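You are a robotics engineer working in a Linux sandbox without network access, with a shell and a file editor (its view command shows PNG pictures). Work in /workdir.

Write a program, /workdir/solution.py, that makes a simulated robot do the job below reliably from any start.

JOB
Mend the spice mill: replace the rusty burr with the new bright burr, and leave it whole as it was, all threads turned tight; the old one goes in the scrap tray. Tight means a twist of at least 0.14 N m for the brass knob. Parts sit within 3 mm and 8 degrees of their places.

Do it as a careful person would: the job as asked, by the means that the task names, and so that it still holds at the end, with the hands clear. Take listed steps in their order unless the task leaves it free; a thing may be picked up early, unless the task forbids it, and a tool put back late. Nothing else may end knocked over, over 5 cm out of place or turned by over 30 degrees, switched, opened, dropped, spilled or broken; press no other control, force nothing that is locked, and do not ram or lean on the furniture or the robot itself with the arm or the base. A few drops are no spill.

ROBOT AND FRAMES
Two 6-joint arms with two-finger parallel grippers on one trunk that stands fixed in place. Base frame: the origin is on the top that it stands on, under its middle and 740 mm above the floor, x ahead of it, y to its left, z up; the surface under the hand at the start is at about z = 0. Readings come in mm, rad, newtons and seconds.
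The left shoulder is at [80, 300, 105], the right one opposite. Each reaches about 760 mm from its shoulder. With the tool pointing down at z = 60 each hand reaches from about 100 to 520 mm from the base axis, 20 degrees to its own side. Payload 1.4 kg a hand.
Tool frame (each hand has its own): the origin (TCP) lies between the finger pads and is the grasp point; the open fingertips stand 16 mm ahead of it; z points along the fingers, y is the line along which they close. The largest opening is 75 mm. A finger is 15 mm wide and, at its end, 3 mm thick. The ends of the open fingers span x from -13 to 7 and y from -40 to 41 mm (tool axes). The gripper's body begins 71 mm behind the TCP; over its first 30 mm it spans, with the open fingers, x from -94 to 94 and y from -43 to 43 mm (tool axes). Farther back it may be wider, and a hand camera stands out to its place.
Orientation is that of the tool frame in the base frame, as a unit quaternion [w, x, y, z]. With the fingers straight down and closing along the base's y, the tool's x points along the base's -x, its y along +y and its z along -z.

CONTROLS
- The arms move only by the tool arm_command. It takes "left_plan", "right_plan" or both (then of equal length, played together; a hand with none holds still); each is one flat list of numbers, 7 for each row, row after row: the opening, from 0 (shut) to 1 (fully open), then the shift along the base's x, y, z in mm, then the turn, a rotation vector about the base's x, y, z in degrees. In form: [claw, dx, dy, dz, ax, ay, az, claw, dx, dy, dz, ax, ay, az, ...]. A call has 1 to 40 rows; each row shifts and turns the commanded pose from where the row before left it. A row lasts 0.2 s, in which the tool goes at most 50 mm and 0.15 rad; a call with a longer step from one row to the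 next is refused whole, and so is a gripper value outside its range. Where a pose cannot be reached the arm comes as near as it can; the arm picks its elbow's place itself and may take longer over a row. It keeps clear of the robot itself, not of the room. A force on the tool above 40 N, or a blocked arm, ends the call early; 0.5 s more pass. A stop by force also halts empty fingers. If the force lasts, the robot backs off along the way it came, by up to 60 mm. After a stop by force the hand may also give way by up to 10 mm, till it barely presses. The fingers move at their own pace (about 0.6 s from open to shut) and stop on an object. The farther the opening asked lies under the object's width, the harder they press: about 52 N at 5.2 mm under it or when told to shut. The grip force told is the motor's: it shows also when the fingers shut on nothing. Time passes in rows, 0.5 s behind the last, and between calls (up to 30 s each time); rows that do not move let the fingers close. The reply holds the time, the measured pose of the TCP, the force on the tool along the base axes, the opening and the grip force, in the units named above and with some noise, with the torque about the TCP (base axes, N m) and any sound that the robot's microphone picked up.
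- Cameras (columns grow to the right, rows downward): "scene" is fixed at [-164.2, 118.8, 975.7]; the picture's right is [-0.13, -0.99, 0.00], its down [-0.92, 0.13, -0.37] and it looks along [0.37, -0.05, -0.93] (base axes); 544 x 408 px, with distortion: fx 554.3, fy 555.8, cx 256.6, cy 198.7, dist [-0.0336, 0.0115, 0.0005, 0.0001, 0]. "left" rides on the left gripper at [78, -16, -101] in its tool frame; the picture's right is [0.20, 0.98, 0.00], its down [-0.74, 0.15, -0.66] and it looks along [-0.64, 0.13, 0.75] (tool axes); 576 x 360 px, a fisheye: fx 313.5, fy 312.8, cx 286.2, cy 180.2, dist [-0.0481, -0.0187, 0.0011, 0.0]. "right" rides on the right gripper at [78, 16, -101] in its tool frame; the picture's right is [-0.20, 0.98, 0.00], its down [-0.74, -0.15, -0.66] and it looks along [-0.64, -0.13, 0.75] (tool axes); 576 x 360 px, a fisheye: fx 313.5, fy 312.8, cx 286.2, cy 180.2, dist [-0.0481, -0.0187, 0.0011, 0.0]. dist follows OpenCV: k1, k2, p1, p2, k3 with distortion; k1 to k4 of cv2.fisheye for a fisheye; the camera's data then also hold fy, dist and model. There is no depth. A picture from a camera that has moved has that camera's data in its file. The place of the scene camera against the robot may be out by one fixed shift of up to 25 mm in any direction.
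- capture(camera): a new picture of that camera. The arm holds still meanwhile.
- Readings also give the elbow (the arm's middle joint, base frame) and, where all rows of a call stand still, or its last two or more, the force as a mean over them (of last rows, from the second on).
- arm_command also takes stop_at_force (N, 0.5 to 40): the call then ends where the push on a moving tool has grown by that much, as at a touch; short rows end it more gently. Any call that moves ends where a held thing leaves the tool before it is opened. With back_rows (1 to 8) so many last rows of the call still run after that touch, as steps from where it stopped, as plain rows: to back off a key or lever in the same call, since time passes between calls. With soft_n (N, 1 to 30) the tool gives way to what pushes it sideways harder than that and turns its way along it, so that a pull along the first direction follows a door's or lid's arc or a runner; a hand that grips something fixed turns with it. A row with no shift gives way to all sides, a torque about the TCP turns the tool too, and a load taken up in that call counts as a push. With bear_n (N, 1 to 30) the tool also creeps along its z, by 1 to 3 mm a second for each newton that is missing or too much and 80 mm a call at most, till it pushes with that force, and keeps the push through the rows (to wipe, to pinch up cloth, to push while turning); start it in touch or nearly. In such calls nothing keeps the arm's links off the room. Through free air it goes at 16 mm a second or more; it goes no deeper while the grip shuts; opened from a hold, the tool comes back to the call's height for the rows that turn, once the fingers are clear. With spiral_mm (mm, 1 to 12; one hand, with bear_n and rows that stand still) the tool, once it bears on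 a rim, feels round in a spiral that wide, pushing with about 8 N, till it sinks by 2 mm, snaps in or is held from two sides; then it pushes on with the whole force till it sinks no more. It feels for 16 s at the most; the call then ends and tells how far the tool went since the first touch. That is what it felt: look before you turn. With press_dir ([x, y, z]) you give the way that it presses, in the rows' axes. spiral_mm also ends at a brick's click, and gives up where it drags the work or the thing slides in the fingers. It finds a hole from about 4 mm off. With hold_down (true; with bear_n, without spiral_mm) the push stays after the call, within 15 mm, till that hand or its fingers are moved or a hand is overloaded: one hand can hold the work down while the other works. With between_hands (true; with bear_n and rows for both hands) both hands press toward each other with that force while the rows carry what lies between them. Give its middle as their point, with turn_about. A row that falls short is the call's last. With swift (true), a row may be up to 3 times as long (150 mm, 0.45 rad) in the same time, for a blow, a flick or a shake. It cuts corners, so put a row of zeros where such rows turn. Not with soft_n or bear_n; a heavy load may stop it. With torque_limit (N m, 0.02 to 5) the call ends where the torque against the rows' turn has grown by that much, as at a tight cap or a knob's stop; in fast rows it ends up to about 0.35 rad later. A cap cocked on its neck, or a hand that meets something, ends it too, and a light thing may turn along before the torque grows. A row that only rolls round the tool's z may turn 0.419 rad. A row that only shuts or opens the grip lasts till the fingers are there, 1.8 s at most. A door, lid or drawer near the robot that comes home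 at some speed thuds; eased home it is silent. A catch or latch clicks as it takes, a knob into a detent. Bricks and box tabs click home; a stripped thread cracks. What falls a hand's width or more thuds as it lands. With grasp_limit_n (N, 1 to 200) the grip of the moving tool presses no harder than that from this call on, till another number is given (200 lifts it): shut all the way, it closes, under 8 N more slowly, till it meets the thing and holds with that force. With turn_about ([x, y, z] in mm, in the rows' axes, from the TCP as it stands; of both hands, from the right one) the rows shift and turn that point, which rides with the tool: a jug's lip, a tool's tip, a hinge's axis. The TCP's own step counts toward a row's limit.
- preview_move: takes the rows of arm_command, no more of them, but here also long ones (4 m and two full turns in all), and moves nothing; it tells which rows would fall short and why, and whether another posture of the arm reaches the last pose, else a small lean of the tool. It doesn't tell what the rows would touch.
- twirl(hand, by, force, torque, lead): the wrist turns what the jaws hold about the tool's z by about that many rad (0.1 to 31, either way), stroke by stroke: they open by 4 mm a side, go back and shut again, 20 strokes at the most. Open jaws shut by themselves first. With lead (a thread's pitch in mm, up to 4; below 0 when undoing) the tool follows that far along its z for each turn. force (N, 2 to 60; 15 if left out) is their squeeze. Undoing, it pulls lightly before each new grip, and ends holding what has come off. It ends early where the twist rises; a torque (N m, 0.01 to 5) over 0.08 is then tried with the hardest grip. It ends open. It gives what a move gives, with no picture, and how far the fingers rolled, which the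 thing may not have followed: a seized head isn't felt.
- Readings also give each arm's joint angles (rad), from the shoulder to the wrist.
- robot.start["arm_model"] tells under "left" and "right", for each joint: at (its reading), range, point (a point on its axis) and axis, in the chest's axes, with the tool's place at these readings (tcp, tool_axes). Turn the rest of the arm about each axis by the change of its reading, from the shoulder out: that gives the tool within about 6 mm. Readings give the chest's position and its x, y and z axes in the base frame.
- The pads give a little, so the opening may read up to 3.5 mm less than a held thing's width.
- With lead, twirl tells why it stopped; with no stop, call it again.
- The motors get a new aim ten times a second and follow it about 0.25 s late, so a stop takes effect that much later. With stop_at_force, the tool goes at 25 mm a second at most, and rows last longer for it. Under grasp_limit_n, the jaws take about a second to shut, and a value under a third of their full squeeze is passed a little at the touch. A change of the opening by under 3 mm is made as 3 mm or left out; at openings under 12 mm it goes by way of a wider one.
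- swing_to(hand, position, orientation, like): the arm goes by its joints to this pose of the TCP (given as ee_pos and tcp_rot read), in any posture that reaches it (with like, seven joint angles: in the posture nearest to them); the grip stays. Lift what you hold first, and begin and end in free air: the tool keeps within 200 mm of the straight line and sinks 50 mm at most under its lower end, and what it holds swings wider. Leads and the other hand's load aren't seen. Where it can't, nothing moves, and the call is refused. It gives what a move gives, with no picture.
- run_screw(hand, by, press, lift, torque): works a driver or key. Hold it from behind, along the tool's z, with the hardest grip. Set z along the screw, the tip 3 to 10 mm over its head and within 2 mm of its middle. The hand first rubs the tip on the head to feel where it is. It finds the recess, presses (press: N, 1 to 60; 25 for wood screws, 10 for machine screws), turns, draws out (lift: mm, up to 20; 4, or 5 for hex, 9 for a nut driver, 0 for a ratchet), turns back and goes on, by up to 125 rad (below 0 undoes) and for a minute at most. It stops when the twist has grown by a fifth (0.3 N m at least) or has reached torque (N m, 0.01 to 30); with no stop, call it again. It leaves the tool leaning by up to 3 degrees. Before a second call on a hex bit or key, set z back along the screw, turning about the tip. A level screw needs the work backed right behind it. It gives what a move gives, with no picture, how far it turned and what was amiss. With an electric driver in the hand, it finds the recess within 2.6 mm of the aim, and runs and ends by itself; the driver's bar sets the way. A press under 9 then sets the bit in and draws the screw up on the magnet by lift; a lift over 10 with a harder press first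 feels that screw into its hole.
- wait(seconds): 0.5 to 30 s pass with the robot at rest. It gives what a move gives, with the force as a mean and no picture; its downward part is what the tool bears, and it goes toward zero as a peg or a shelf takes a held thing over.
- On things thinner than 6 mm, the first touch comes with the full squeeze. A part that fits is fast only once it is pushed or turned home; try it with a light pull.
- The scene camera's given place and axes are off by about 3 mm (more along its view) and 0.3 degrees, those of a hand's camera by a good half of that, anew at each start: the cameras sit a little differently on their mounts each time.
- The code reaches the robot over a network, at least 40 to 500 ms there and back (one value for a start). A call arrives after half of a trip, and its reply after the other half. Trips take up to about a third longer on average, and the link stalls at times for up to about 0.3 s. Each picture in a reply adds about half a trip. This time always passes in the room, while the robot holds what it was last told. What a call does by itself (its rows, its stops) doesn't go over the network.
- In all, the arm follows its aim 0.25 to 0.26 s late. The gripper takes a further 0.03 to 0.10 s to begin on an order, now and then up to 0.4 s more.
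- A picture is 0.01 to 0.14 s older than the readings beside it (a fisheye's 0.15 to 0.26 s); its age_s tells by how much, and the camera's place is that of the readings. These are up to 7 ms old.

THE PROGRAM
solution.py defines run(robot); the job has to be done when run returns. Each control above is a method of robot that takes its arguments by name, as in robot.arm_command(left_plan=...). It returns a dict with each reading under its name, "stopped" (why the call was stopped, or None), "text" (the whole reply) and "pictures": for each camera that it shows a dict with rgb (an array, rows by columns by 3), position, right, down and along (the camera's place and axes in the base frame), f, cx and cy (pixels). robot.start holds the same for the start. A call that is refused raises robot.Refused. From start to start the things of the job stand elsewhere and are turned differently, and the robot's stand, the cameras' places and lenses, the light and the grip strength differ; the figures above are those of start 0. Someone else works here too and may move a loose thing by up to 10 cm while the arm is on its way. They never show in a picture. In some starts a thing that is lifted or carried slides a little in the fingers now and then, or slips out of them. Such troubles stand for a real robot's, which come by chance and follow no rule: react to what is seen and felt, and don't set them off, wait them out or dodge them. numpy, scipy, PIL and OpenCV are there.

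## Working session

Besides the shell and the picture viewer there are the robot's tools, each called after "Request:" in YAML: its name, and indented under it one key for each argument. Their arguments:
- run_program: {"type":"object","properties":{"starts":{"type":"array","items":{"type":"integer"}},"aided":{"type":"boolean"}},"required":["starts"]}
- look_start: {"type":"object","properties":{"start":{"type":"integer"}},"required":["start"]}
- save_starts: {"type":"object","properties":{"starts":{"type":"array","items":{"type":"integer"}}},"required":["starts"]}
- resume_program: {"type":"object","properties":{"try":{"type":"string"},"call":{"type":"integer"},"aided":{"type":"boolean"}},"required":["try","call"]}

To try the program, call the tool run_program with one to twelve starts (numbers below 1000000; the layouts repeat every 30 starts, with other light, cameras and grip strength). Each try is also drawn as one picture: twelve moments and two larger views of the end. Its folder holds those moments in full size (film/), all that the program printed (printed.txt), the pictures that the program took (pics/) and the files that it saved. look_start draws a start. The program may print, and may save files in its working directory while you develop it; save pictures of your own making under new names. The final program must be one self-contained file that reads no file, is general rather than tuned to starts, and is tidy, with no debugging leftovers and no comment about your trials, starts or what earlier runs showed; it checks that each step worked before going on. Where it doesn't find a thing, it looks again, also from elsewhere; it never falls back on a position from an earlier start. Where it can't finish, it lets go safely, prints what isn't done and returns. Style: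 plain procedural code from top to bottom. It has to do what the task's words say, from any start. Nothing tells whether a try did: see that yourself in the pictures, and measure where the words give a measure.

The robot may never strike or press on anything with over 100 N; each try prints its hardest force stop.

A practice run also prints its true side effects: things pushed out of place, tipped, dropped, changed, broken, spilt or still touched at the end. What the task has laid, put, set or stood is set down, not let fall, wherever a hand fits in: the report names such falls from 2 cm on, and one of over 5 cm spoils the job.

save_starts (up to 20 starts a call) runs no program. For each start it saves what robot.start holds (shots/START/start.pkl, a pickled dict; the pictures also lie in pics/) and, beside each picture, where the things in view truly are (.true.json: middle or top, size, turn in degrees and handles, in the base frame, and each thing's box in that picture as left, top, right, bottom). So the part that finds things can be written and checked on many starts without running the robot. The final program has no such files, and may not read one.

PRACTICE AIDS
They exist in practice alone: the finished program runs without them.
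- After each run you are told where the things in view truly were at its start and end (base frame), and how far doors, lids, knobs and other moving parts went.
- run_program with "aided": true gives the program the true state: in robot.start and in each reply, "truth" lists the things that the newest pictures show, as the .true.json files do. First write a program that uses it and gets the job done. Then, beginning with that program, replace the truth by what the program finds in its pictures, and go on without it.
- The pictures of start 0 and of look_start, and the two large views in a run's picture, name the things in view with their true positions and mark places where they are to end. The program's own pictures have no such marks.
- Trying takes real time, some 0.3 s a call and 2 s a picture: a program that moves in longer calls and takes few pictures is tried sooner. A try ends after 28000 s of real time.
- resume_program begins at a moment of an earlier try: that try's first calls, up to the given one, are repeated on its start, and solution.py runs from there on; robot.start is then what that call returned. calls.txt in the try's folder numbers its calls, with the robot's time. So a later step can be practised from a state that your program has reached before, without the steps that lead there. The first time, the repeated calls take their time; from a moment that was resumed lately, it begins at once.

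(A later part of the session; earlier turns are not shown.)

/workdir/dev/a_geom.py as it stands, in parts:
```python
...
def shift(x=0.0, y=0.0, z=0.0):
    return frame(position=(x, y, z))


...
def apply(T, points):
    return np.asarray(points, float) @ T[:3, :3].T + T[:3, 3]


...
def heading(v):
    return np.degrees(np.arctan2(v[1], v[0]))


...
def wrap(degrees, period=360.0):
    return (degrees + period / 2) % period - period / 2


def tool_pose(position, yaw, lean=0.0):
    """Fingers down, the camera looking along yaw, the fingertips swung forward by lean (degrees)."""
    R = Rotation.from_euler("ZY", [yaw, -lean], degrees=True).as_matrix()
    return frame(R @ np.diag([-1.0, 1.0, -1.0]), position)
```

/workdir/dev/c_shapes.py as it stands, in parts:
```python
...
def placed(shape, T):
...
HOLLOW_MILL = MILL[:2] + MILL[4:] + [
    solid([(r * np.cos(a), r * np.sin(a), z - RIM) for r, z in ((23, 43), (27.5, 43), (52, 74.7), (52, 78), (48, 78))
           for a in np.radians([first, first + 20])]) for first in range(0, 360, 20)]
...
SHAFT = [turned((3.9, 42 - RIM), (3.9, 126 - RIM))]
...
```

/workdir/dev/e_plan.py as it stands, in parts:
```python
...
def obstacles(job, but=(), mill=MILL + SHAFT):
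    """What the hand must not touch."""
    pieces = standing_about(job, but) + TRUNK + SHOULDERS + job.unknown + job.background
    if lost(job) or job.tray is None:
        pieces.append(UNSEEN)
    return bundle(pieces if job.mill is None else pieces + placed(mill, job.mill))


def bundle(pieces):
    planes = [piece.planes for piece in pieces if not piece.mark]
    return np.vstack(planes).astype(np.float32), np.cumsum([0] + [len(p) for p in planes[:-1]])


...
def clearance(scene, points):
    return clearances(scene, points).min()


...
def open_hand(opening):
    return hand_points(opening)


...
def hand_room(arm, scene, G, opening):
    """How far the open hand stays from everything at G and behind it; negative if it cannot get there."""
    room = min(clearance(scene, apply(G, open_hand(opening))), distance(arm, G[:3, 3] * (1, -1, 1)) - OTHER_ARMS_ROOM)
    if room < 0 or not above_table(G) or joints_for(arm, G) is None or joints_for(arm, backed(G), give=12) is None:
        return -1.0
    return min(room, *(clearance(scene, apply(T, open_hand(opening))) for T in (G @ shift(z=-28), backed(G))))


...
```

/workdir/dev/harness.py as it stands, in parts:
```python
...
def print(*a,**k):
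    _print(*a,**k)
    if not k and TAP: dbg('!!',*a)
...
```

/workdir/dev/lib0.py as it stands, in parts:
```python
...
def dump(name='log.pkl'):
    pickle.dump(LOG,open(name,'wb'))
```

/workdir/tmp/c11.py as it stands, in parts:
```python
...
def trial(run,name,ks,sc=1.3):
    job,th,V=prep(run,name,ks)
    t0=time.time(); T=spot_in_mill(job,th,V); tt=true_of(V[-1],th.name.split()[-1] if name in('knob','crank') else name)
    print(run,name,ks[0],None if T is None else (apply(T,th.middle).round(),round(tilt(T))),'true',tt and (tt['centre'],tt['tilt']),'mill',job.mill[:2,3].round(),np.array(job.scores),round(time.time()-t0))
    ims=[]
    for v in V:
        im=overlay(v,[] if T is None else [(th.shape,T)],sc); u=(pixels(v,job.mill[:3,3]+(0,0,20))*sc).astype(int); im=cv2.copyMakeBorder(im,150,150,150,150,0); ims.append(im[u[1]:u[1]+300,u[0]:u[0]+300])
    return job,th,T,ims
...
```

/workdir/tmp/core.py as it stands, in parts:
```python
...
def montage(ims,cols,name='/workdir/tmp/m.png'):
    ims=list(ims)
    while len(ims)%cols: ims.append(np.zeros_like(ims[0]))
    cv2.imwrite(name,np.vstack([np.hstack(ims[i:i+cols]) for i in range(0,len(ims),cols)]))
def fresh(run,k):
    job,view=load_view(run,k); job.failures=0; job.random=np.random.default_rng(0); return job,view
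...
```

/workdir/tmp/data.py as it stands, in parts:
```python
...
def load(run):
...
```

Request:
run_program:
  starts: [326,327,328,329,330,332,333,335,336,339,340,343]
  aided: true

```text
start 326: the program ran to its end; ended at 2072 s after 672 calls; force stops 0; side effects: sm scrap was pushed out of place; picture: runs/041_start326/film.png
truly, at the start (base frame, mm): bright burr middle [333.0, 8.0, 36.0], turned -116.0 degrees; mill crank middle [235.0, -5.0, 123.0], turned -90.0 degrees; brass knob middle [235.0, 30.0, 124.0], turned -90.0 degrees; rusty burr middle [235.0, 30.0, 78.0], turned -90.0 degrees; scrap tray top [240.0, -170.0, 4.0], turned -90.0 degrees; scrap tray middle [240.0, -170.0, 13.0], turned -90.0 degrees; mill leaflet middle [577.0, 24.0, 133.0], turned -104.0 degrees
truly, at the end (base frame, mm): mill crank middle [215.0, 287.0, 19.0], turned 88.0 degrees; brass knob middle [259.0, 183.0, 10.0], turned -110.0 degrees; rusty burr middle [287.0, -72.0, 13.0], turned 90.0 degrees; scrap tray top [230.0, 272.0, 4.0], turned -94.0 degrees; scrap tray middle [230.0, 272.0, 13.0], turned -94.0 degrees
INJECT ['crank', 'on', 0, 0, 0]
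fit_crank: injected drop of the crank
fit_crank: the crank cannot be taken up
fit_crank: something is in the way of the crank
fit_crank: something is in the way of the crank
fit_crank: something is in the way of the crank
fit_crank: something is in the way of the crank
fit_crank: something is in the way of the crank
fit_crank: something is in the way of the crank
Not done: fit_crank, fit_knob, inspect_mill, inspect_tray

start 327: the program ran to its end; ended at 2726 s after 1377 calls; force stops 0; side effects: none; picture: runs/041_start327/film.png
truly, at the start (base frame, mm): bright burr middle [205.0, 184.0, 36.0], turned -99.0 degrees; mill crank middle [235.0, 45.0, 123.0], turned -90.0 degrees; brass knob middle [235.0, 80.0, 124.0], turned -90.0 degrees; rusty burr middle [235.0, 80.0, 78.0], turned -90.0 degrees; scrap tray top [207.0, -37.0, 4.0], turned -24.0 degrees; mill leaflet middle [574.0, 27.0, 133.0], turned -78.0 degrees; scrap tray middle [207.0, -37.0, 13.0], turned -24.0 degrees
truly, at the end (base frame, mm): bright burr middle [235.0, 80.0, 78.0], turned -89.0 degrees; mill crank middle [236.0, 45.0, 123.0], turned -89.0 degrees; brass knob middle [235.0, 80.0, 124.0], turned -108.0 degrees; rusty burr middle [195.0, -36.0, 40.0], turned -114.0 degrees; scrap tray top [207.0, -37.0, 4.0], turned -24.0 degrees; scrap tray middle [207.0, -37.0, 13.0], turned -24.0 degrees
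INJECT ['crank', 'off', -12, 20, 8]
take_off_crank: injected drop of the crank
fit_crank: the crank cannot be taken up
fit_crank: the crank cannot be taken up
fit_crank: the crank cannot be taken up
fit_crank: the crank cannot be taken up
The mill is mended.

start 328: the program ran to its end; ended at 1072 s after 369 calls; force stops 0; side effects: none; picture: runs/041_start328/film.png
truly, at the start (base frame, mm): bright burr middle [222.0, 210.0, 36.0], turned -130.0 degrees; mill crank middle [185.0, 45.0, 123.0], turned -90.0 degrees; brass knob middle [185.0, 80.0, 124.0], turned -90.0 degrees; rusty burr middle [185.0, 80.0, 78.0], turned -90.0 degrees; scrap tray top [190.0, -120.0, 4.0], turned -90.0 degrees; mill leaflet middle [522.0, 184.0, 133.0], turned -89.0 degrees; scrap tray middle [190.0, -120.0, 13.0], turned -90.0 degrees
truly, at the end (base frame, mm): bright burr middle [185.0, 81.0, 78.0], turned 178.0 degrees; mill crank middle [184.0, 45.0, 123.0], turned -92.0 degrees; brass knob middle [185.0, 80.0, 124.0], turned -65.0 degrees; rusty burr middle [191.0, -119.0, 40.0], turned -38.0 degrees; scrap tray top [190.0, -120.0, 4.0], turned -90.0 degrees; scrap tray middle [190.0, -120.0, 13.0], turned -90.0 degrees; mill leaflet middle [522.0, 184.0, 133.0], turned -89.0 degrees
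INJECT ['crank', 'mid', 0, 0, 0, 14]
take_off_crank: injected drop of the crank
The mill is mended.

start 329: the program ran to its end; ended at 2715 s after 663 calls; force stops 0; side effects: none; picture: runs/041_start329/film.png
truly, at the start (base frame, mm): bright burr middle [44.0, 130.0, 36.0], turned 74.0 degrees; mill crank middle [235.0, -5.0, 123.0], turned -90.0 degrees; brass knob middle [235.0, 30.0, 124.0], turned -90.0 degrees; rusty burr middle [235.0, 30.0, 78.0], turned -90.0 degrees; scrap tray top [240.0, -170.0, 4.0], turned -90.0 degrees; mill leaflet middle [564.0, 155.0, 133.0], turned -75.0 degrees; scrap tray middle [240.0, -170.0, 13.0], turned -90.0 degrees
truly, at the end (base frame, mm): bright burr middle [93.0, 177.0, 13.0], turned 143.0 degrees; mill crank middle [356.0, 94.0, 21.0], turned -4.0 degrees; brass knob middle [286.0, 168.0, 10.0], turned -134.0 degrees; rusty burr middle [241.0, -166.0, 40.0], turned -35.0 degrees; scrap tray top [240.0, -170.0, 4.0], turned -90.0 degrees; scrap tray middle [240.0, -170.0, 13.0], turned -90.0 degrees; mill leaflet middle [564.0, 155.0, 133.0], turned -75.0 degrees
INJECT ['bright', 'on', 0, 0, 0]
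fit_burr: injected drop of the bright burr
fit_burr: the bright burr cannot be found
fit_burr: the bright burr cannot be found
fit_burr: the bright burr cannot be found
fit_burr: the bright burr cannot be found
fit_burr: the bright burr cannot be found
fit_burr: the bright burr cannot be found
fit_burr: the bright burr cannot be found
Not done: fit_burr, fit_crank, fit_knob, inspect_mill, inspect_tray

start 330: the program ran to its end; ended at 1026 s after 373 calls; force stops 0; side effects: none; picture: runs/041_start330/film.png
truly, at the start (base frame, mm): bright burr middle [243.0, 201.0, 36.0], turned -22.0 degrees; mill crank middle [135.0, 45.0, 123.0], turned -90.0 degrees; brass knob middle [135.0, 80.0, 124.0], turned -90.0 degrees; rusty burr middle [135.0, 80.0, 78.0], turned -90.0 degrees; scrap tray top [158.0, -58.0, 4.0], turned 78.0 degrees; mill leaflet middle [435.0, 151.0, 133.0], turned -86.0 degrees; scrap tray middle [158.0, -58.0, 13.0], turned 78.0 degrees
truly, at the end (base frame, mm): bright burr middle [135.0, 80.0, 78.0], turned -90.0 degrees; mill crank middle [135.0, 45.0, 123.0], turned -90.0 degrees; brass knob middle [135.0, 80.0, 124.0], turned 12.0 degrees; rusty burr middle [163.0, -59.0, 40.0], turned -178.0 degrees; scrap tray top [158.0, -58.0, 4.0], turned 78.0 degrees; mill leaflet middle [435.0, 151.0, 133.0], turned -86.0 degrees; scrap tray middle [158.0, -58.0, 13.0], turned 78.0 degrees
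INJECT ['knob', 'off', -18, 12, 5]
unscrew_knob: injected drop of the knob
The mill is mended.

start 332: the program ran to its end; ended at 755 s after 299 calls; force stops 0; side effects: none; picture: runs/041_start332/film.png
truly, at the start (base frame, mm): bright burr middle [112.0, 4.0, 36.0], turned 27.0 degrees; mill crank middle [235.0, -5.0, 123.0], turned -90.0 degrees; brass knob middle [235.0, 30.0, 124.0], turned -90.0 degrees; rusty burr middle [235.0, 30.0, 78.0], turned -90.0 degrees; scrap tray top [255.0, -110.0, 4.0], turned -92.0 degrees; mill leaflet middle [571.0, 170.0, 133.0], turned -97.0 degrees; scrap tray middle [255.0, -110.0, 13.0], turned -92.0 degrees
truly, at the end (base frame, mm): bright burr middle [236.0, 30.0, 78.0], turned -7.0 degrees; mill crank middle [107.0, 46.0, 21.0], turned -99.0 degrees; brass knob middle [210.0, 33.0, 72.0], turned 78.0 degrees; rusty burr middle [253.0, -114.0, 40.0], turned -32.0 degrees; scrap tray top [255.0, -110.0, 4.0], turned -92.0 degrees; scrap tray middle [255.0, -110.0, 13.0], turned -92.0 degrees; mill leaflet middle [571.0, 170.0, 133.0], turned -97.0 degrees
INJECT ['knob', 'on', -20, 8, 0]
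fit_knob: injected drop of the knob
fit_knob: no hand can get at the knob where it lies
fit_knob: no hand can get at the knob where it lies
fit_knob: no hand can get at the knob where it lies
fit_knob: no hand can get at the knob where it lies
fit_knob: no hand can get at the knob where it lies
fit_knob: no hand can get at the knob where it lies
fit_knob: no hand can get at the knob where it lies
Not done: fit_knob, inspect_mill, inspect_tray

start 333: the program ran to its end; ended at 715 s after 256 calls; force stops 0; side effects: none; picture: runs/041_start333/film.png
truly, at the start (base frame, mm): bright burr middle [152.0, 142.0, 36.0], turned -168.0 degrees; mill crank middle [235.0, -5.0, 123.0], turned -90.0 degrees; brass knob middle [235.0, 30.0, 124.0], turned -90.0 degrees; rusty burr middle [235.0, 30.0, 78.0], turned -90.0 degrees; scrap tray top [187.0, -103.0, 4.0], turned 136.0 degrees; mill leaflet middle [492.0, -45.0, 133.0], turned -87.0 degrees; scrap tray middle [187.0, -103.0, 13.0], turned 136.0 degrees
truly, at the end (base frame, mm): bright burr middle [235.0, 30.0, 78.0], turned 177.0 degrees; mill crank middle [254.0, -140.0, 13.0], turned 150.0 degrees; brass knob middle [273.0, 196.0, 10.0], turned -126.0 degrees; rusty burr middle [189.0, -105.0, 40.0], turned -68.0 degrees; scrap tray top [187.0, -103.0, 4.0], turned 136.0 degrees; scrap tray middle [187.0, -103.0, 13.0], turned 136.0 degrees
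INJECT ['crank', 'off', 0, 0, 0]
take_off_crank: injected drop of the crank
fit_crank: no hand can get at the crank where it lies
fit_crank: no hand can get at the crank where it lies
fit_crank: no hand can get at the crank where it lies
fit_crank: no hand can get at the crank where it lies
fit_crank: no hand can get at the crank where it lies
fit_crank: no hand can get at the crank where it lies
fit_crank: no hand can get at the crank where it lies
fit_crank: no hand can get at the crank where it lies
Not done: fit_crank, fit_knob, inspect_mill, inspect_tray

start 335: the program ran to its end; ended at 698 s after 291 calls; force stops 0; side effects: none; picture: runs/041_start335/film.png
truly, at the start (base frame, mm): bright burr middle [77.0, 105.0, 36.0], turned -23.0 degrees; mill crank middle [235.0, 95.0, 123.0], turned -90.0 degrees; brass knob middle [235.0, 130.0, 124.0], turned -90.0 degrees; rusty burr middle [235.0, 130.0, 78.0], turned -90.0 degrees; scrap tray top [267.0, 6.0, 4.0], turned 174.0 degrees; mill leaflet middle [603.0, 150.0, 133.0], turned -95.0 degrees; scrap tray middle [267.0, 6.0, 13.0], turned 174.0 degrees
truly, at the end (base frame, mm): bright burr middle [234.0, 130.0, 78.0], turned 92.0 degrees; mill crank middle [345.0, 243.0, 21.0], turned -7.0 degrees; brass knob middle [259.0, 125.0, 69.0], turned -87.0 degrees; rusty burr middle [268.0, 6.0, 40.0], turned -157.0 degrees; scrap tray top [267.0, 6.0, 4.0], turned 174.0 degrees; scrap tray middle [267.0, 6.0, 13.0], turned 174.0 degrees; grooved post middle [260.0, -780.0, 76.0], turned -90.0 degrees; grooved post middle [320.0, -780.0, 76.0], turned -90.0 degrees
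INJECT ['knob', 'on', 0, 0, 0]
fit_knob: injected drop of the knob
fit_knob: no hand can get at the knob where it lies
fit_knob: no hand can get at the knob where it lies
fit_knob: no hand can get at the knob where it lies
fit_knob: no hand can get at the knob where it lies
fit_knob: no hand can get at the knob where it lies
fit_knob: no hand can get at the knob where it lies
fit_knob: no hand can get at the knob where it lies
Not done: fit_knob, inspect_mill, inspect_tray

start 336: the program ran to its end; ended at 437 s after 151 calls; force stops 0; side effects: none; picture: runs/041_start336/film.png
truly, at the start (base frame, mm): bright burr middle [215.0, 315.0, 36.0], turned -7.0 degrees; mill crank middle [235.0, 95.0, 123.0], turned -90.0 degrees; brass knob middle [235.0, 130.0, 124.0], turned -90.0 degrees; rusty burr middle [235.0, 130.0, 78.0], turned -90.0 degrees; scrap tray top [240.0, -70.0, 4.0], turned -90.0 degrees; mill leaflet middle [504.0, 256.0, 133.0], turned -91.0 degrees; scrap tray middle [240.0, -70.0, 13.0], turned -90.0 degrees
truly, at the end (base frame, mm): bright burr middle [215.0, 315.0, 36.0], turned -7.0 degrees; mill crank middle [64.0, 126.0, 21.0], turned -27.0 degrees; brass knob middle [213.0, 140.0, 73.0], turned -134.0 degrees; rusty burr middle [236.0, 130.0, 78.0], turned -91.0 degrees; mill leaflet middle [504.0, 256.0, 133.0], turned -91.0 degrees; scrap tray middle [240.0, -70.0, 13.0], turned -90.0 degrees; grooved post middle [260.0, -780.0, 76.0], turned -90.0 degrees
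INJECT ['knob', 'off', 0, 0, 0]
unscrew_knob: injected drop of the knob
unscrew_knob: no hand can get at the knob where it lies
unscrew_knob: no hand can get at the knob where it lies
unscrew_knob: no hand can get at the knob where it lies
unscrew_knob: no hand can get at the knob where it lies
unscrew_knob: no hand can get at the knob where it lies
unscrew_knob: no hand can get at the knob where it lies
unscrew_knob: no hand can get at the knob where it lies
Not done: unscrew_knob, take_off_crank, scrap_rusty_burr, fit_burr, fit_crank, fit_knob, inspect_mill, inspect_tray

start 339: the program ran to its end; ended at 1078 s after 401 calls; force stops 0; side effects: none; picture: runs/041_start339/film.png
truly, at the start (base frame, mm): bright burr middle [160.0, 204.0, 36.0], turned 173.0 degrees; mill crank middle [185.0, -5.0, 123.0], turned -90.0 degrees; brass knob middle [185.0, 30.0, 124.0], turned -90.0 degrees; rusty burr middle [185.0, 30.0, 78.0], turned -90.0 degrees; scrap tray top [180.0, -110.0, 4.0], turned -27.0 degrees; mill leaflet middle [544.0, 111.0, 133.0], turned -84.0 degrees; scrap tray middle [180.0, -110.0, 13.0], turned -27.0 degrees
truly, at the end (base frame, mm): bright burr middle [185.0, 30.0, 78.0], turned 88.0 degrees; mill crank middle [185.0, -5.0, 123.0], turned -92.0 degrees; brass knob middle [185.0, 30.0, 124.0], turned -47.0 degrees; rusty burr middle [186.0, -114.0, 40.0], turned -161.0 degrees; scrap tray top [180.0, -110.0, 4.0], turned -27.0 degrees; scrap tray middle [180.0, -110.0, 13.0], turned -27.0 degrees; mill leaflet middle [544.0, 111.0, 133.0], turned -84.0 degrees
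INJECT ['knob', 'off', 10, 22, 10]
unscrew_knob: injected drop of the knob
unscrew_knob: the knob is not seen on the shaft
unscrew_knob: the knob is not seen on the shaft
The mill is mended.

start 340: the program ran to its end; ended at 1073 s after 421 calls; force stops 0; side effects: none; picture: runs/041_start340/film.png
truly, at the start (base frame, mm): bright burr middle [245.0, 328.0, 36.0], turned -45.0 degrees; mill crank middle [185.0, 95.0, 123.0], turned -90.0 degrees; brass knob middle [185.0, 130.0, 124.0], turned -90.0 degrees; rusty burr middle [185.0, 130.0, 78.0], turned -90.0 degrees; scrap tray top [190.0, -70.0, 4.0], turned -90.0 degrees; mill leaflet middle [515.0, 3.0, 133.0], turned -104.0 degrees; scrap tray middle [190.0, -70.0, 13.0], turned -90.0 degrees
truly, at the end (base frame, mm): bright burr middle [186.0, 130.0, 78.0], turned 179.0 degrees; mill crank middle [186.0, 95.0, 123.0], turned -91.0 degrees; brass knob middle [185.0, 130.0, 124.0], turned -52.0 degrees; rusty burr middle [195.0, -66.0, 40.0], turned -163.0 degrees; scrap tray top [190.0, -70.0, 4.0], turned -90.0 degrees; scrap tray middle [190.0, -70.0, 13.0], turned -90.0 degrees; grooved post middle [210.0, -780.0, 76.0], turned -90.0 degrees; grooved post middle [270.0, -780.0, 76.0], turned -90.0 degrees
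INJECT ['rusty', 'off', -10, 18, 6]
scrap_rusty_burr: injected drop of the rusty burr
The mill is mended.

start 343: the program ran to its end; ended at 1247 s after 453 calls; force stops 0; side effects: none; picture: runs/041_start343/film.png
truly, at the start (base frame, mm): bright burr middle [289.0, 57.0, 36.0], turned 107.0 degrees; mill crank middle [185.0, 45.0, 123.0], turned -90.0 degrees; brass knob middle [185.0, 80.0, 124.0], turned -90.0 degrees; rusty burr middle [185.0, 80.0, 78.0], turned -90.0 degrees; scrap tray top [190.0, -120.0, 4.0], turned -90.0 degrees; mill leaflet middle [487.0, 117.0, 133.0], turned -78.0 degrees; scrap tray middle [190.0, -120.0, 13.0], turned -90.0 degrees
truly, at the end (base frame, mm): bright burr middle [185.0, 80.0, 78.0], turned 89.0 degrees; mill crank middle [184.0, 45.0, 123.0], turned -92.0 degrees; brass knob middle [185.0, 80.0, 124.0], turned -36.0 degrees; rusty burr middle [195.0, -118.0, 17.0], turned 167.0 degrees; scrap tray top [194.0, -121.0, 4.0], turned -90.0 degrees; scrap tray middle [194.0, -121.0, 13.0], turned -90.0 degrees; mill leaflet middle [487.0, 117.0, 133.0], turned -78.0 degrees
survey: the mill cannot be found
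INJECT ['rusty', 'off', 0, 0, 0]
scrap_rusty_burr: injected drop of the rusty burr
scrap_rusty_burr: the fingers did not close on the rusty burr
The mill is mended.
```

```bash
cd /workdir; for r in 332 335 336 330 339; do echo "--- $r"; sed -n '/INJECT/,$p' runs/041_start$r/dbg.txt | grep -v "put_in_order" | head -14 | cut -c1-190; done
```

```text
--- 332
!! INJECT ['knob', 'on', -20, 8, 0]
   dropped TRUE [210.0, 33.0, 72.0] y78.0 t40
 #258 start_thread TROUBLE injected drop of the knob
!! fit_knob: injected drop of the knob
#261 t650 > find(knob)
 #270 spot_on_shaft(knob (view41 view42)) = None TRUE [210.0, 33.0, 72.0] y78.0 t40 score 0.33 
 #270 spot_in_mill(knob (view39 view40 view41 view42)) = <209.7 35.9 63.7 y-74.9 t40.9> TRUE [210.0, 33.0, 72.0] y78.0 t40 score 0.70 [0.7  0.7  0.7  0.7  0.69 0.69]
#270 t672 > rearrange(knob)
 #270 choose_grasp(knob () (0 15 -15 30) <lambda>) = None TRUE [210.0, 33.0, 72.0] y78.0 t40
 #270 choose_grasp(knob () (0 15 -15 30) <lambda>) = None TRUE [210.0, 33.0, 72.0] y78.0 t40
 #274 spot_on_shaft(crank (view43 view44)) = <236.1 25.5 103.0 y-96.7 t0.0> TRUE [232.0, -5.0, 123.0] y-97.0 t5 score 0.67 
 #274 choose_grasp(crank ( ) (0 10 20 30) <lambda> None) = right c5.4 [236  20 121] [83.3 20. ] TRUE [232.0, -5.0, 123.0] y-97.0 t5
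 #274 t698 > take(crank right c5.4 [236  20 121] [83.3 20. ])
 #283 < take = True TRUE [232.0, -5.0, 123.0] y-96.0 t4
--- 335
!! INJECT ['knob', 'on', 0, 0, 0]
   dropped TRUE [259.0, 125.0, 69.0] y-87.0 t125
 #252 start_thread TROUBLE injected drop of the knob
!! fit_knob: injected drop of the knob
#255 t598 > find(knob)
 #264 spot_on_shaft(knob (view40 view41)) = None TRUE [259.0, 125.0, 69.0] y-87.0 t125 score 0.33 
 #264 spot_in_mill(knob (view38 view39 view40 view41)) = <286.2 126.1 63.7 y-92.0 t73.5> TRUE [259.0, 125.0, 69.0] y-87.0 t125 score 0.53 [0.53 0.53 0.5  0.48 0.46 0.43]
#264 t624 > rearrange(knob)
 #264 choose_grasp(knob () (0 15 -15 30) <lambda>) = None TRUE [259.0, 125.0, 69.0] y-87.0 t125
 #264 choose_grasp(knob () (0 15 -15 30) <lambda>) = None TRUE [259.0, 125.0, 69.0] y-87.0 t125
 #269 spot_on_shaft(crank (view42 view43)) = <250.2 133.5 104.0 y-87.3 t0.0> TRUE [236.0, 95.0, 123.0] y-88.0 t5 score 0.74 
 #269 choose_grasp(crank ( ) (0 10 20 30) <lambda> None) = left c3.1 [250 133 120] [-87.3  -0. ] TRUE [236.0, 95.0, 123.0] y-88.0 t5
 #269 t650 > take(crank left c3.1 [250 133 120] [-87.3  -0. ])
 #278 < take = True TRUE [236.0, 95.0, 123.0] y-88.0 t4
--- 336
!! INJECT ['knob', 'off', 0, 0, 0]
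   dropped TRUE [213.0, 140.0, 73.0] y-134.0 t52
!! unscrew_knob: injected drop of the knob
#116 t337 > find(knob)
 #125 spot_on_shaft(knob (view18 view19)) = None TRUE [213.0, 140.0, 73.0] y-134.0 t52 score 0.40 
 #125 spot_in_mill(knob (view16 view17 view18 view19)) = <213.0 125.5 66.0 y157.1 t52.2> TRUE [213.0, 140.0, 73.0] y-134.0 t52 score 0.78 [0.78 0.77 0.77 0.76 0.76 0.46]
#125 t358 > rearrange(knob)
 #125 choose_grasp(knob () (0 15 -15 30) <lambda>) = None TRUE [213.0, 140.0, 73.0] y-134.0 t52
 #125 choose_grasp(knob () (0 15 -15 30) <lambda>) = None TRUE [213.0, 140.0, 73.0] y-134.0 t52
 #130 spot_on_shaft(crank (view20 view21)) = <234.4 122.6 103.0 y-92.4 t0.0> TRUE [235.0, 95.0, 123.0] y-91.0 t5 score 0.66 
 #130 choose_grasp(crank ( ) (0 10 20 30) <lambda> None) = left c5.1 [234 125 120] [-92.4  10. ] TRUE [235.0, 95.0, 123.0] y-91.0 t5
 #130 t385 > take(crank left c5.1 [234 125 120] [-92.4  10. ])
 #138 < take = True TRUE [234.0, 94.0, 123.0] y-91.0 t5
 #139 t406 > set_down(left <30.5 137.1 0.4 y-30.1 t0.3>)
--- 330
!! INJECT ['knob', 'off', -18, 12, 5]
   dropped TRUE [118.0, 97.0, 75.0] y-67.0 t51
!! unscrew_knob: injected drop of the knob
#120 t364 > find(knob)
 #129 spot_on_shaft(knob (view18 view19)) = None TRUE [118.0, 97.0, 75.0] y-67.0 t51 score 0.35 
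 #129 spot_in_mill(knob (view16 view17 view18 view19)) = <122.6 92.4 69.0 y-2.2 t51.5> TRUE [118.0, 97.0, 75.0] y-67.0 t51 score 0.66 [0.66 0.65 0.65 0.65 0.65 0.64]
#129 t387 > rearrange(knob)
 #130 choose_grasp(knob () (0 15 -15 30) <lambda>) = left c8.3 [115 102  87] [-52.9  15. ] TRUE [118.0, 97.0, 75.0] y-67.0 t51
 #130 t387 > take(knob left c8.3 [115 102  87] [-52.9  15. ])
 #140 < take = True TRUE [122.0, 100.0, 74.0] y-67.0 t47
 #141 t420 > set_down(left <210.0 344.9 0.1 y114.6 t0.5>)
  #143 in_hand_look(left view21) = fit<-3.3 0.0 -12.4 y40.7 t6.6> s0.90 n214 
  #148 lower(left <210.0 344.9 0.1 y114.6 t0.5>) = 0.84 
   #151 spot_lying(view22 knob [209.27 346.29  10.  ]) = <208.1 345.3 -0.2 y14.2 t2.6> TRUE [233.0, 341.0, 10.0] y64.0 t0 score 0.91 [0.91 0.81 0.6  0.76]
--- 339
!! INJECT ['knob', 'off', 10, 22, 10]
   dropped TRUE [228.0, 209.0, 10.0] y-68.0 t0
!! unscrew_knob: injected drop of the knob
#119 t338 > find(knob)
 #128 spot_on_shaft(knob (view18 view19)) = <181.2 33.4 111.0 y9.7 t0.0> TRUE [228.0, 209.0, 10.0] y-68.0 t0 score 0.46 
 #128 spot_in_mill(knob (view16 view17 view18 view19)) = None TRUE [228.0, 209.0, 10.0] y-68.0 t0 score 0.33 [0.33]
!! unscrew_knob: the knob is not seen on the shaft
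#137 t387 > find(knob)
 #146 spot_on_shaft(knob (view24 view25)) = <181.2 34.1 111.0 y15.6 t0.0> TRUE [228.0, 209.0, 10.0] y-68.0 t0 score 0.45 
 #146 spot_in_mill(knob (view22 view23 view24 view25)) = None TRUE [228.0, 209.0, 10.0] y-68.0 t0 score 0.35 [0.35]
!! unscrew_knob: the knob is not seen on the shaft
#155 t433 > find(knob)
 #164 spot_on_shaft(knob (view30 view31)) = None TRUE [228.0, 209.0, 10.0] y-68.0 t0 score 0.37 
 #164 spot_in_mill(knob (view28 view29 view30 view31)) = None TRUE [228.0, 209.0, 10.0] y-68.0 t0 score 0.00 []
```

```bash
cd /workdir && cat > tmp/c21.py <<'E'
exec(open('/workdir/tmp/c11.py').read().split("if __name__")[0])
IM=[]
for run,name,k in [('041_start332','knob',39),('041_start335','knob',38),('041_start336','knob',16),('041_start330','knob',16)]:
    job,th,T,ims=trial(run,name,range(k,k+4),2); IM+=ims
    pickle.dump(T,open(f'/workdir/tmp/T_{run}.pkl','wb'))
    print('  rel',(apply(T,th.middle)-job.mill[:3,3]).round(),'axis',T[:3,2].round(2))
montage(IM,4)
E
python3 tmp/c21.py
```

```text
041_start332 knob 39 (array([210.,  30.,  71.]), 41) true ([210.0, 33.0, 72.0], 40) mill [236.  26.] [0.71 0.71 0.7  0.7  0.7  0.7 ] 13
  rel [-26.   4.  -7.] axis [ 0.07 -0.65  0.76]
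041_start335 knob 38 (array([277., 128.,  67.]), 73) true ([259.0, 125.0, 69.0], 125) mill [250. 133.] [0.54 0.5  0.49 0.48 0.44 0.43] 12
  rel [ 27.  -6. -11.] axis [-0.94  0.2   0.29]
041_start336 knob 16 (array([212., 134.,  72.]), 52) true ([213.0, 140.0, 73.0], 52) mill [234. 123.] [0.78 0.78 0.77 0.77 0.76 0.76] 13
  rel [-22.  11.  -6.] axis [-0.13  0.78  0.61]
041_start330 knob 16 (array([118.,  98.,  75.]), 52) true ([118.0, 97.0, 75.0], 51) mill [137.  82.] [0.75 0.74 0.74 0.74 0.74 0.74] 13
  rel [-18.  16.  -3.] axis [-0.48  0.62  0.62]
```

View /workdir/tmp/m.png

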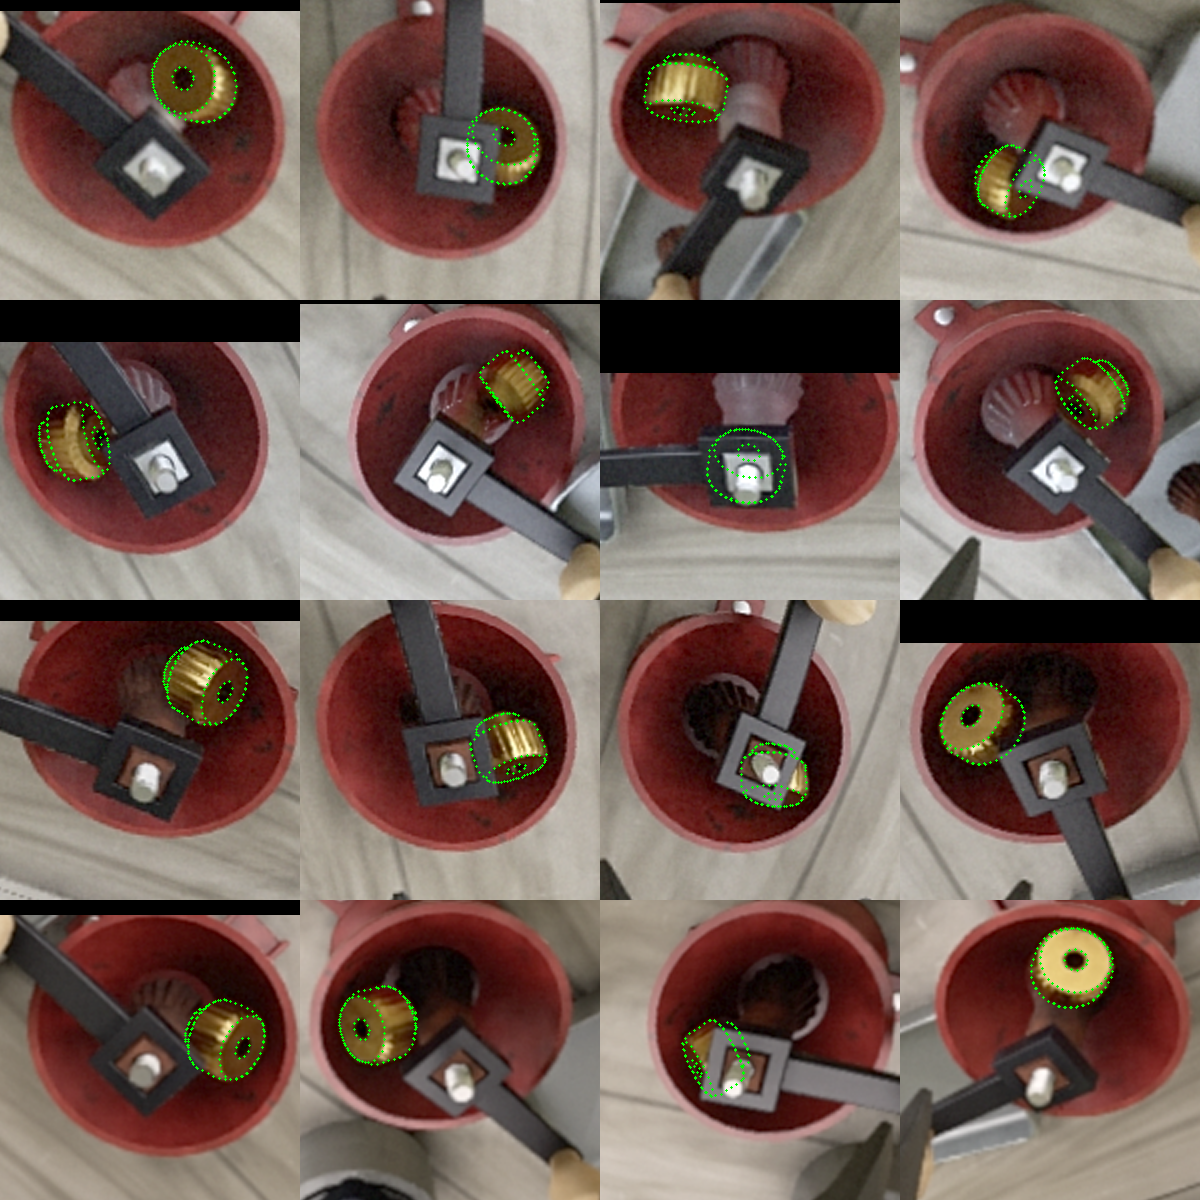

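```bash
cd /workdir && cat > tmp/c22.py <<'E'
exec(open('/workdir/tmp/core.py').read())
for run,k in [('041_start332',42),('041_start335',41),('041_start336',19),('041_start330',19)]:
  for crank in (1,0):
    job,v=fresh(run,k); th=job.things.knob; th.T=pickle.load(open(f'/workdir/tmp/T_{run}.pkl','rb')); job.unknown=[]
    if not crank: job.things.crank.T=shift(400,400,0)
    scene=obstacles(job,[th],HOLLOW_MILL+SHAFT); itself=bundle(placed(th.shape,th.T)); c=apply(th.T,(0,0,12)); rad=heading(c-job.mill[:3,3]); R=[]
    for arm in job.arms:
      for yaw,lean,back,op in product(range(0,360,15),(0,15,-15,30,-30,44),(0,5,10),(37,41)):
        G=tool_pose(c,yaw,lean)@shift(z=-back); P=apply(G,open_hand(op))
        r=clearance(scene,P)
        if r>-1 and clearance(itself,P)>0.5:
            r=hand_room(arm,scene,G,op)
            if r>0: R.append((round(float(r),1),arm.side[0],int(wrap(yaw-rad)),lean,back,op))
    print(run,crank,len(R),[sorted([r for r in R if r[4]==b])[::-1][:2] for b in (0,5,10)])
E
python3 tmp/c22.py; for r in 326 327 333 329; do echo "--- $r"; sed -n '/INJECT/,$p' runs/041_start$r/dbg.txt | grep -v "put_in_order" | head -30 | cut -c1-170; done
```

```text
041_start332 1 21 [[], [(0.2, 'r', -174, 30, 5, 37), (0.2, 'l', -174, 30, 5, 37)], [(1.6, 'r', 5, 15, 10, 37), (1.3, 'r', -174, 30, 10, 37)]]
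041_start332 0 25 [[], [(0.2, 'r', -174, 30, 5, 37), (0.2, 'l', -174, 30, 5, 37)], [(1.6, 'r', 5, 15, 10, 37), (1.3, 'r', -9, 30, 10, 37)]]
041_start335 1 0 [[], [], []]
041_start335 0 0 [[], [], []]
041_start336 1 13 [[], [], [(2.4, 'r', 0, 15, 10, 37), (1.9, 'r', 0, 0, 10, 37)]]
041_start336 0 24 [[], [], [(3.8, 'r', 0, 44, 10, 37), (3.1, 'r', 0, 30, 10, 37)]]
041_start330 1 40 [[(2.0, 'l', 177, 30, 0, 37), (1.0, 'l', 177, 30, 0, 41)], [(2.9, 'l', 177, 30, 5, 37), (1.9, 'l', 177, 30, 5, 41)], [(4.1, 'r', -2, 15, 10, 37), (3.6, 'r', -2, 0, 10, 37)]]
041_start330 0 75 [[(2.0, 'l', 177, 30, 0, 37), (1.0, 'l', 177, 30, 0, 41)], [(2.9, 'l', 177, 30, 5, 37), (1.9, 'l', 177, 30, 5, 41)], [(5.4, 'r', -2, 44, 10, 37), (4.7, 'r', -2, 30, 10, 37)]]
--- 326
!! INJECT ['crank', 'on', 0, 0, 0]
   dropped TRUE [229.0, -178.0, 19.0] y103.0 t79
!! fit_crank: injected drop of the crank
#233 t575 > find(crank)
 #242 spot_on_shaft(crank (view37 view38)) = None TRUE [229.0, -178.0, 19.0] y103.0 t79 score 0.26 
 #242 spot_in_mill(crank (view35 view36 view37 view38)) = None TRUE [229.0, -178.0, 19.0] y103.0 t79 score 0.00 []
 #244 spot_lying(view39 crank None) = None TRUE [229.0, -178.0, 19.0] y103.0 t79 score 0.00 [0. 0. 0. 0.]
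 #246 spot_lying(view40 crank None) = None TRUE [229.0, -178.0, 19.0] y103.0 t79 score 0.00 [0. 0. 0. 0.]
 #248 spot_lying(view41 crank None) = None TRUE [229.0, -178.0, 19.0] y103.0 t79 score 0.00 [0. 0. 0. 0.]
 #250 spot_lying(view42 crank None) = None TRUE [229.0, -178.0, 19.0] y103.0 t79 score 0.00 [0. 0. 0. 0.]
 #252 spot_lying(view43 crank None) = <206.5 -208.4 18.3 y95.1 t90.5> TRUE [229.0, -178.0, 19.0] y103.0 t79 score 0.56 [0.5  0.56 0.   0.  ]
 #256 spot_lying(view44 crank [ 222.8  -144.77    0.  ]) = None TRUE [229.0, -178.0, 19.0] y103.0 t79 score 0.00 [0. 0. 0. 0.]
 #260 spot_lying(view45 crank None) = None TRUE [229.0, -178.0, 19.0] y103.0 t79 score 0.00 [0. 0. 0. 0.]
 #262 spot_lying(view46 crank None) = None TRUE [229.0, -178.0, 19.0] y103.0 t79 score 0.00 [0. 0. 0. 0.]
 #265 spot_lying(view47 crank None) = <213.3 -213.7 6.0 y83.5 t2.2> TRUE [229.0, -178.0, 19.0] y103.0 t79 score 0.48 [0.48 0.   0.   0.  ]
 #267 spot_lying(view48 crank [ 220.62 -151.34    0.  ]) = <200.5 -208.4 18.4 y87.0 t89.0> TRUE [229.0, -178.0, 19.0] y103.0 t79 score 0.64 [0.   0.64 0.   0.  ]
 #269 spot_lying(view49 crank [ 225.61 -147.62    0.  ]) = None TRUE [229.0, -178.0, 19.0] y103.0 t79 score 0.00 [0. 0. 0. 0.]
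 #271 spot_lying(view50 crank None) = None TRUE [229.0, -178.0, 19.0] y103.0 t79 score 0.00 [0. 0. 0. 0.]
 #274 spot_lying(view51 crank None) = None TRUE [229.0, -178.0, 19.0] y103.0 t79 score 0.00 [0. 0. 0. 0.]
 #276 spot_lying(view52 crank None) = None TRUE [229.0, -178.0, 19.0] y103.0 t79 score 0.00 [0. 0. 0. 0.]
 #279 spot_lying(view53 crank None) = None TRUE [229.0, -178.0, 19.0] y103.0 t79 score 0.00 [0. 0. 0. 0.]
 #282 spot_lying(view54 crank None) = None TRUE [229.0, -178.0, 19.0] y103.0 t79 score 0.00 [0. 0. 0. 0.]
 #284 spot_lying(view55 crank None) = None TRUE [229.0, -178.0, 19.0] y103.0 t79 score 0.00 [0. 0. 0. 0.]
 #287 spot_lying(view56 crank None) = <202.2 -212.3 23.2 y93.3 t88.2> TRUE [229.0, -178.0, 19.0] y103.0 t79 score 0.68 [0.   0.68 0.   0.  ]
 #289 spot_lying(view57 crank [ 220.44 -149.15    0.  ]) = <200.7 -210.7 19.9 y89.2 t90.6> TRUE [229.0, -178.0, 19.0] y103.0 t79 score 0.62 [0.   0.62 0.   0.  ]
#289 t823 > rearrange(crank)
 #289 choose_grasp(crank ( ) (44 38 32 -34) rights) = None TRUE [229.0, -178.0, 19.0] y103.0 t79
 #289 choose_grasp(crank ( ) (0 15 -15 30) <lambda>) = None TRUE [229.0, -178.0, 19.0] y103.0 t79
 #290 choose_grasp(crank ( ) (0 15 -15 30) <lambda>) = right c7.3 [ 205 -213   22] [89.2 30. ] TRUE [229.0, -178.0, 19.0] y103.0 t79
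 #290 t823 > take(crank right c7.3 [ 205 -213   22] [89.2 30. ])
--- 327
!! INJECT ['crank', 'off', -12, 20, 8]
   dropped TRUE [255.0, -101.0, 13.0] y101.0 t141
!! take_off_crank: injected drop of the crank
#151 t434 > find(crank)
 #161 spot_on_shaft(crank (view23 view24)) = None TRUE [255.0, -101.0, 13.0] y101.0 t141 score 0.24 
 #161 spot_in_mill(crank (view21 view22 view23 view24)) = None TRUE [255.0, -101.0, 13.0] y101.0 t141 score 0.00 []
 #163 spot_lying(view25 crank None) = None TRUE [255.0, -101.0, 13.0] y101.0 t141 score 0.00 [0. 0. 0. 0.]
 #165 spot_lying(view26 crank None) = None TRUE [255.0, -101.0, 13.0] y101.0 t141 score 0.00 [0. 0. 0. 0.]
 #168 spot_lying(view27 crank None) = None TRUE [255.0, -101.0, 13.0] y101.0 t141 score 0.00 [0. 0. 0. 0.]
 #170 spot_lying(view28 crank None) = <271.5 -148.8 14.3 y87.3 t94.3> TRUE [255.0, -101.0, 13.0] y101.0 t141 score 0.62 [0.   0.   0.62 0.51]
 #173 spot_lying(view29 crank [252.68 -85.88   0.  ]) = <259.8 -138.0 11.9 y93.8 t92.1> TRUE [255.0, -101.0, 13.0] y101.0 t141 score 0.57 [0.   0.   0.57 0.  ]
== scrap_rusty_burr at call 173
#173 t537 > find_tray()
 #175 spot_tray(view30 None) = <195.6 -36.6 0.0 y157.3 t0.0>  score 0.85 
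 #177 spot_tray(view31 [195.6  -36.63   0.  ]) = <192.1 -42.0 0.0 y151.4 t0.0>  score 0.71 
#177 choose_grasp(rusty burr ( ) (20 15 25 30) serves None) = left c1.9 [236  75  90] [-45.  20.] TRUE [235.0, 80.0, 78.0] y-90.0 t0
#177 t552 > take(rusty burr left c1.9 [236  75  90] [-45.  20.])
#186 < take = True TRUE [235.0, 80.0, 78.0] y-92.0 t0
#187 t579 > set_down(left <192.1 -41.8 4.1 y-114.1 t0.3>)
 #189 in_hand_look(left view33) = fit<-0.1 -0.4 -49.0 y-47.0 t0.9> s0.66 n299 
 #193 lower(left <192.1 -41.8 4.1 y-114.1 t0.3>) = 0.62 
  #196 spot_lying(view34 rusty burr [192.32 -42.02  39.75]) = <193.1 -42.1 3.8 y67.0 t0.4> TRUE [195.0, -37.0, 40.0] y-114.0 t0 score 0.54 [0.54 0.48]
 #196 relocate(rusty burr view34) = True TRUE [195.0, -37.0, 40.0] y-114.0 t0
== fit_burr at call 196
#200 choose_grasp(bright burr ( ) (18 12 24 30) <lambda> None) = left c1.8 [208 180  57] [-90.  18.] TRUE [205.0, 184.0, 36.0] y-99.0 t0
#200 t594 > take(bright burr left c1.8 [208 180  57] [-90.  18.])
  #203 spot_bore(view35 [208.24 179.92  35.75]) = <206.6 179.5 -1.2 y79.1 t0.5> 
 #203 relocate(bright burr view35) = True TRUE [205.0, 184.0, 36.0] y-99.0 t0
#212 < take = True TRUE [204.0, 184.0, 36.0] y-99.0 t0
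#213 t621 > thread_burr(left 89.81)
--- 333
!! INJECT ['crank', 'off', 0, 0, 0]
   dropped TRUE [254.0, -140.0, 13.0] y150.0 t143
!! take_off_crank: injected drop of the crank
#146 t380 > find(crank)
 #155 spot_on_shaft(crank (view23 view24)) = None TRUE [254.0, -140.0, 13.0] y150.0 t143 score 0.25 
 #155 spot_in_mill(crank (view21 view22 view23 view24)) = None TRUE [254.0, -140.0, 13.0] y150.0 t143 score 0.00 []
 #157 spot_lying(view25 crank None) = <300.0 -171.3 11.7 y163.6 t93.0> TRUE [254.0, -140.0, 13.0] y150.0 t143 score 0.57 [0.53 0.57 0.   0.53]
 #160 spot_lying(view26 crank [ 246.7  -132.82    0.  ]) = <298.9 -168.8 0.1 y146.8 t1.0> TRUE [254.0, -140.0, 13.0] y150.0 t143 score 0.67 [0.67 0.   0.   0.  ]
 #162 spot_lying(view27 crank [ 247.31 -135.1     0.  ]) = None TRUE [254.0, -140.0, 13.0] y150.0 t143 score 0.00 [0. 0. 0. 0.]
 #166 spot_lying(view28 crank None) = <296.7 -166.5 16.1 y173.4 t92.5> TRUE [254.0, -140.0, 13.0] y150.0 t143 score 0.46 [0.   0.46 0.   0.  ]
 #170 spot_lying(view29 crank [ 237.66 -137.62    0.  ]) = None TRUE [254.0, -140.0, 13.0] y150.0 t143 score 0.00 [0. 0. 0. 0.]
 #172 spot_lying(view30 crank None) = None TRUE [254.0, -140.0, 13.0] y150.0 t143 score 0.00 [0. 0. 0. 0.]
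 #174 spot_lying(view31 crank None) = <298.8 -172.1 15.7 y160.2 t88.2> TRUE [254.0, -140.0, 13.0] y150.0 t143 score 0.69 [0.51 0.69 0.   0.  ]
 #176 spot_lying(view32 crank [ 247.85 -130.5     0.  ]) = <298.1 -169.3 -0.0 y146.6 t0.9> TRUE [254.0, -140.0, 13.0] y150.0 t143 score 0.68 [0.68 0.   0.   0.  ]
 #178 spot_lying(view33 crank [ 246.72 -135.29    0.  ]) = <297.5 -172.1 14.2 y163.8 t90.7> TRUE [254.0, -140.0, 13.0] y150.0 t143 score 0.61 [0.   0.61 0.   0.  ]
 #180 spot_lying(view34 crank [ 244.07 -133.77    0.  ]) = <287.5 -167.5 0.3 y144.7 t1.2> TRUE [254.0, -140.0, 13.0] y150.0 t143 score 0.55 [0.55 0.4  0.   0.  ]
 #183 spot_lying(view35 crank None) = None TRUE [254.0, -140.0, 13.0] y150.0 t143 score 0.00 [0. 0. 0. 0.]
 #185 spot_lying(view36 crank None) = None TRUE [254.0, -140.0, 13.0] y150.0 t143 score 0.00 [0. 0. 0. 0.]
 #188 spot_lying(view37 crank None) = None TRUE [254.0, -140.0, 13.0] y150.0 t143 score 0.00 [0. 0. 0. 0.]
 #190 spot_lying(view38 crank None) = <292.9 -164.0 0.3 y144.2 t1.2> TRUE [254.0, -140.0, 13.0] y150.0 t143 score 0.58 [0.58 0.41 0.   0.  ]
 #192 spot_lying(view39 crank [ 242.21 -127.6     0.  ]) = <299.3 -170.0 -0.8 y146.2 t1.6> TRUE [254.0, -140.0, 13.0] y150.0 t143 score 0.70 [0.7 0.  0.  0. ]
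== scrap_rusty_burr at call 192
#192 t584 > find_tray()
 #194 spot_tray(view40 None) = <202.9 -104.5 0.0 y136.6 t0.0>  score 0.85 
 #196 spot_tray(view41 [ 202.86 -104.51    0.  ]) = <202.8 -109.7 0.0 y133.6 t0.0>  score 0.76 
#196 choose_grasp(rusty burr ( ) (20 15 25 30) serves None) = left c2.2 [250  27  90] [-60.  20.] TRUE [235.0, 30.0, 78.0] y-90.0 t0
#196 t595 > take(rusty burr left c2.2 [250  27  90] [-60.  20.])
#204 < take = True TRUE [235.0, 30.0, 78.0] y-81.0 t0
#205 t616 > set_down(left <202.5 -109.4 4.2 y-71.2 t0.6>)
 #207 in_hand_look(left view43) = fit<-1.4 0.1 -49.5 y-24.6 t0.3> s0.69 n279 
--- 329
!! INJECT ['bright', 'on', 0, 0, 0]
   dropped TRUE [93.0, 176.0, 14.0] y145.0 t97
 #189 thread_burr TROUBLE injected drop of the bright burr
!! fit_burr: injected drop of the bright burr
#192 t473 > find(bright burr)
 #202 spot_on_shaft(bright burr (view32 view33)) = None TRUE [92.0, 177.0, 13.0] y143.0 t96 score 0.35 
 #202 spot_in_mill(bright burr (view30 view31 view32 view33)) = None TRUE [92.0, 177.0, 13.0] y143.0 t96 score 0.00 []
 #204 spot_lying(view34 bright burr None) = None TRUE [92.0, 177.0, 13.0] y143.0 t96 score 0.40 [0.  0.4]
 #206 spot_lying(view35 bright burr None) = <133.2 171.9 18.0 y23.7 t95.9> TRUE [92.0, 177.0, 13.0] y143.0 t96 score 0.61 [0.5  0.61]
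 #208 spot_lying(view36 bright burr [110.15 161.94   0.  ]) = <112.4 206.7 17.8 y40.9 t94.7> TRUE [92.0, 177.0, 13.0] y143.0 t96 score 0.62 [0.37 0.62]
 #210 spot_lying(view37 bright burr [ 97.75 186.26   0.  ]) = None TRUE [92.0, 177.0, 13.0] y143.0 t96 score 0.52 [0.37 0.52]
 #212 spot_lying(view38 bright burr None) = None TRUE [92.0, 177.0, 13.0] y143.0 t96 score 0.54 [0.54]
 #215 spot_lying(view39 bright burr None) = None TRUE [92.0, 177.0, 13.0] y143.0 t96 score 0.55 [0.35 0.55]
 #218 spot_lying(view40 bright burr None) = None TRUE [92.0, 177.0, 13.0] y143.0 t96 score 0.57 [0.57]
 #221 spot_lying(view41 bright burr None) = None TRUE [92.0, 177.0, 13.0] y143.0 t96 score 0.51 [0.4  0.51]
 #223 spot_lying(view42 bright burr None) = None TRUE [92.0, 177.0, 13.0] y143.0 t96 score 0.54 [0.43 0.54]
 #225 spot_lying(view43 bright burr None) = None TRUE [92.0, 177.0, 13.0] y143.0 t96 score 0.44 [0.36 0.44]
 #229 spot_lying(view44 bright burr None) = None TRUE [92.0, 177.0, 13.0] y143.0 t96 score 0.47 [0.37 0.47]
 #231 spot_lying(view45 bright burr None) = None TRUE [92.0, 177.0, 13.0] y143.0 t96 score 0.47 [0.47 0.47]
 #234 spot_lying(view46 bright burr None) = <252.2 -43.6 18.0 y95.3 t97.4> TRUE [92.0, 177.0, 13.0] y143.0 t96 score 0.61 [0.41 0.61]
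 #236 spot_lying(view47 bright burr [254.69 -68.52   0.  ]) = None TRUE [92.0, 177.0, 13.0] y143.0 t96 score 0.51 [0.   0.51]
 #238 spot_lying(view48 bright burr None) = None TRUE [92.0, 177.0, 13.0] y143.0 t96 score 0.53 [0.44 0.53]
 #241 spot_lying(view49 bright burr None) = None TRUE [92.0, 177.0, 13.0] y143.0 t96 score 0.46 [0.42 0.46]
 #244 spot_lying(view50 bright burr None) = None TRUE [92.0, 177.0, 13.0] y143.0 t96 score 0.50 [0.4 0.5]
 #246 spot_lying(view51 bright burr None) = None TRUE [92.0, 177.0, 13.0] y143.0 t96 score 0.46 [0.   0.46]
 #249 spot_lying(view52 bright burr None) = None TRUE [93.0, 177.0, 13.0] y143.0 t96 score 0.48 [0.   0.48]
 #251 spot_lying(view53 bright burr None) = None TRUE [93.0, 177.0, 13.0] y143.0 t96 score 0.38 [0.37 0.38]
 #253 spot_lying(view54 bright burr None) = None TRUE [93.0, 177.0, 13.0] y143.0 t96 score 0.44 [0.   0.44]
 #255 spot_lying(view55 bright burr None) = None TRUE [93.0, 177.0, 13.0] y143.0 t96 score 0.50 [0.39 0.5 ]
 #258 spot_lying(view56 bright burr None) = None TRUE [93.0, 177.0, 13.0] y143.0 t96 score 0.57 [0.36 0.57]
```

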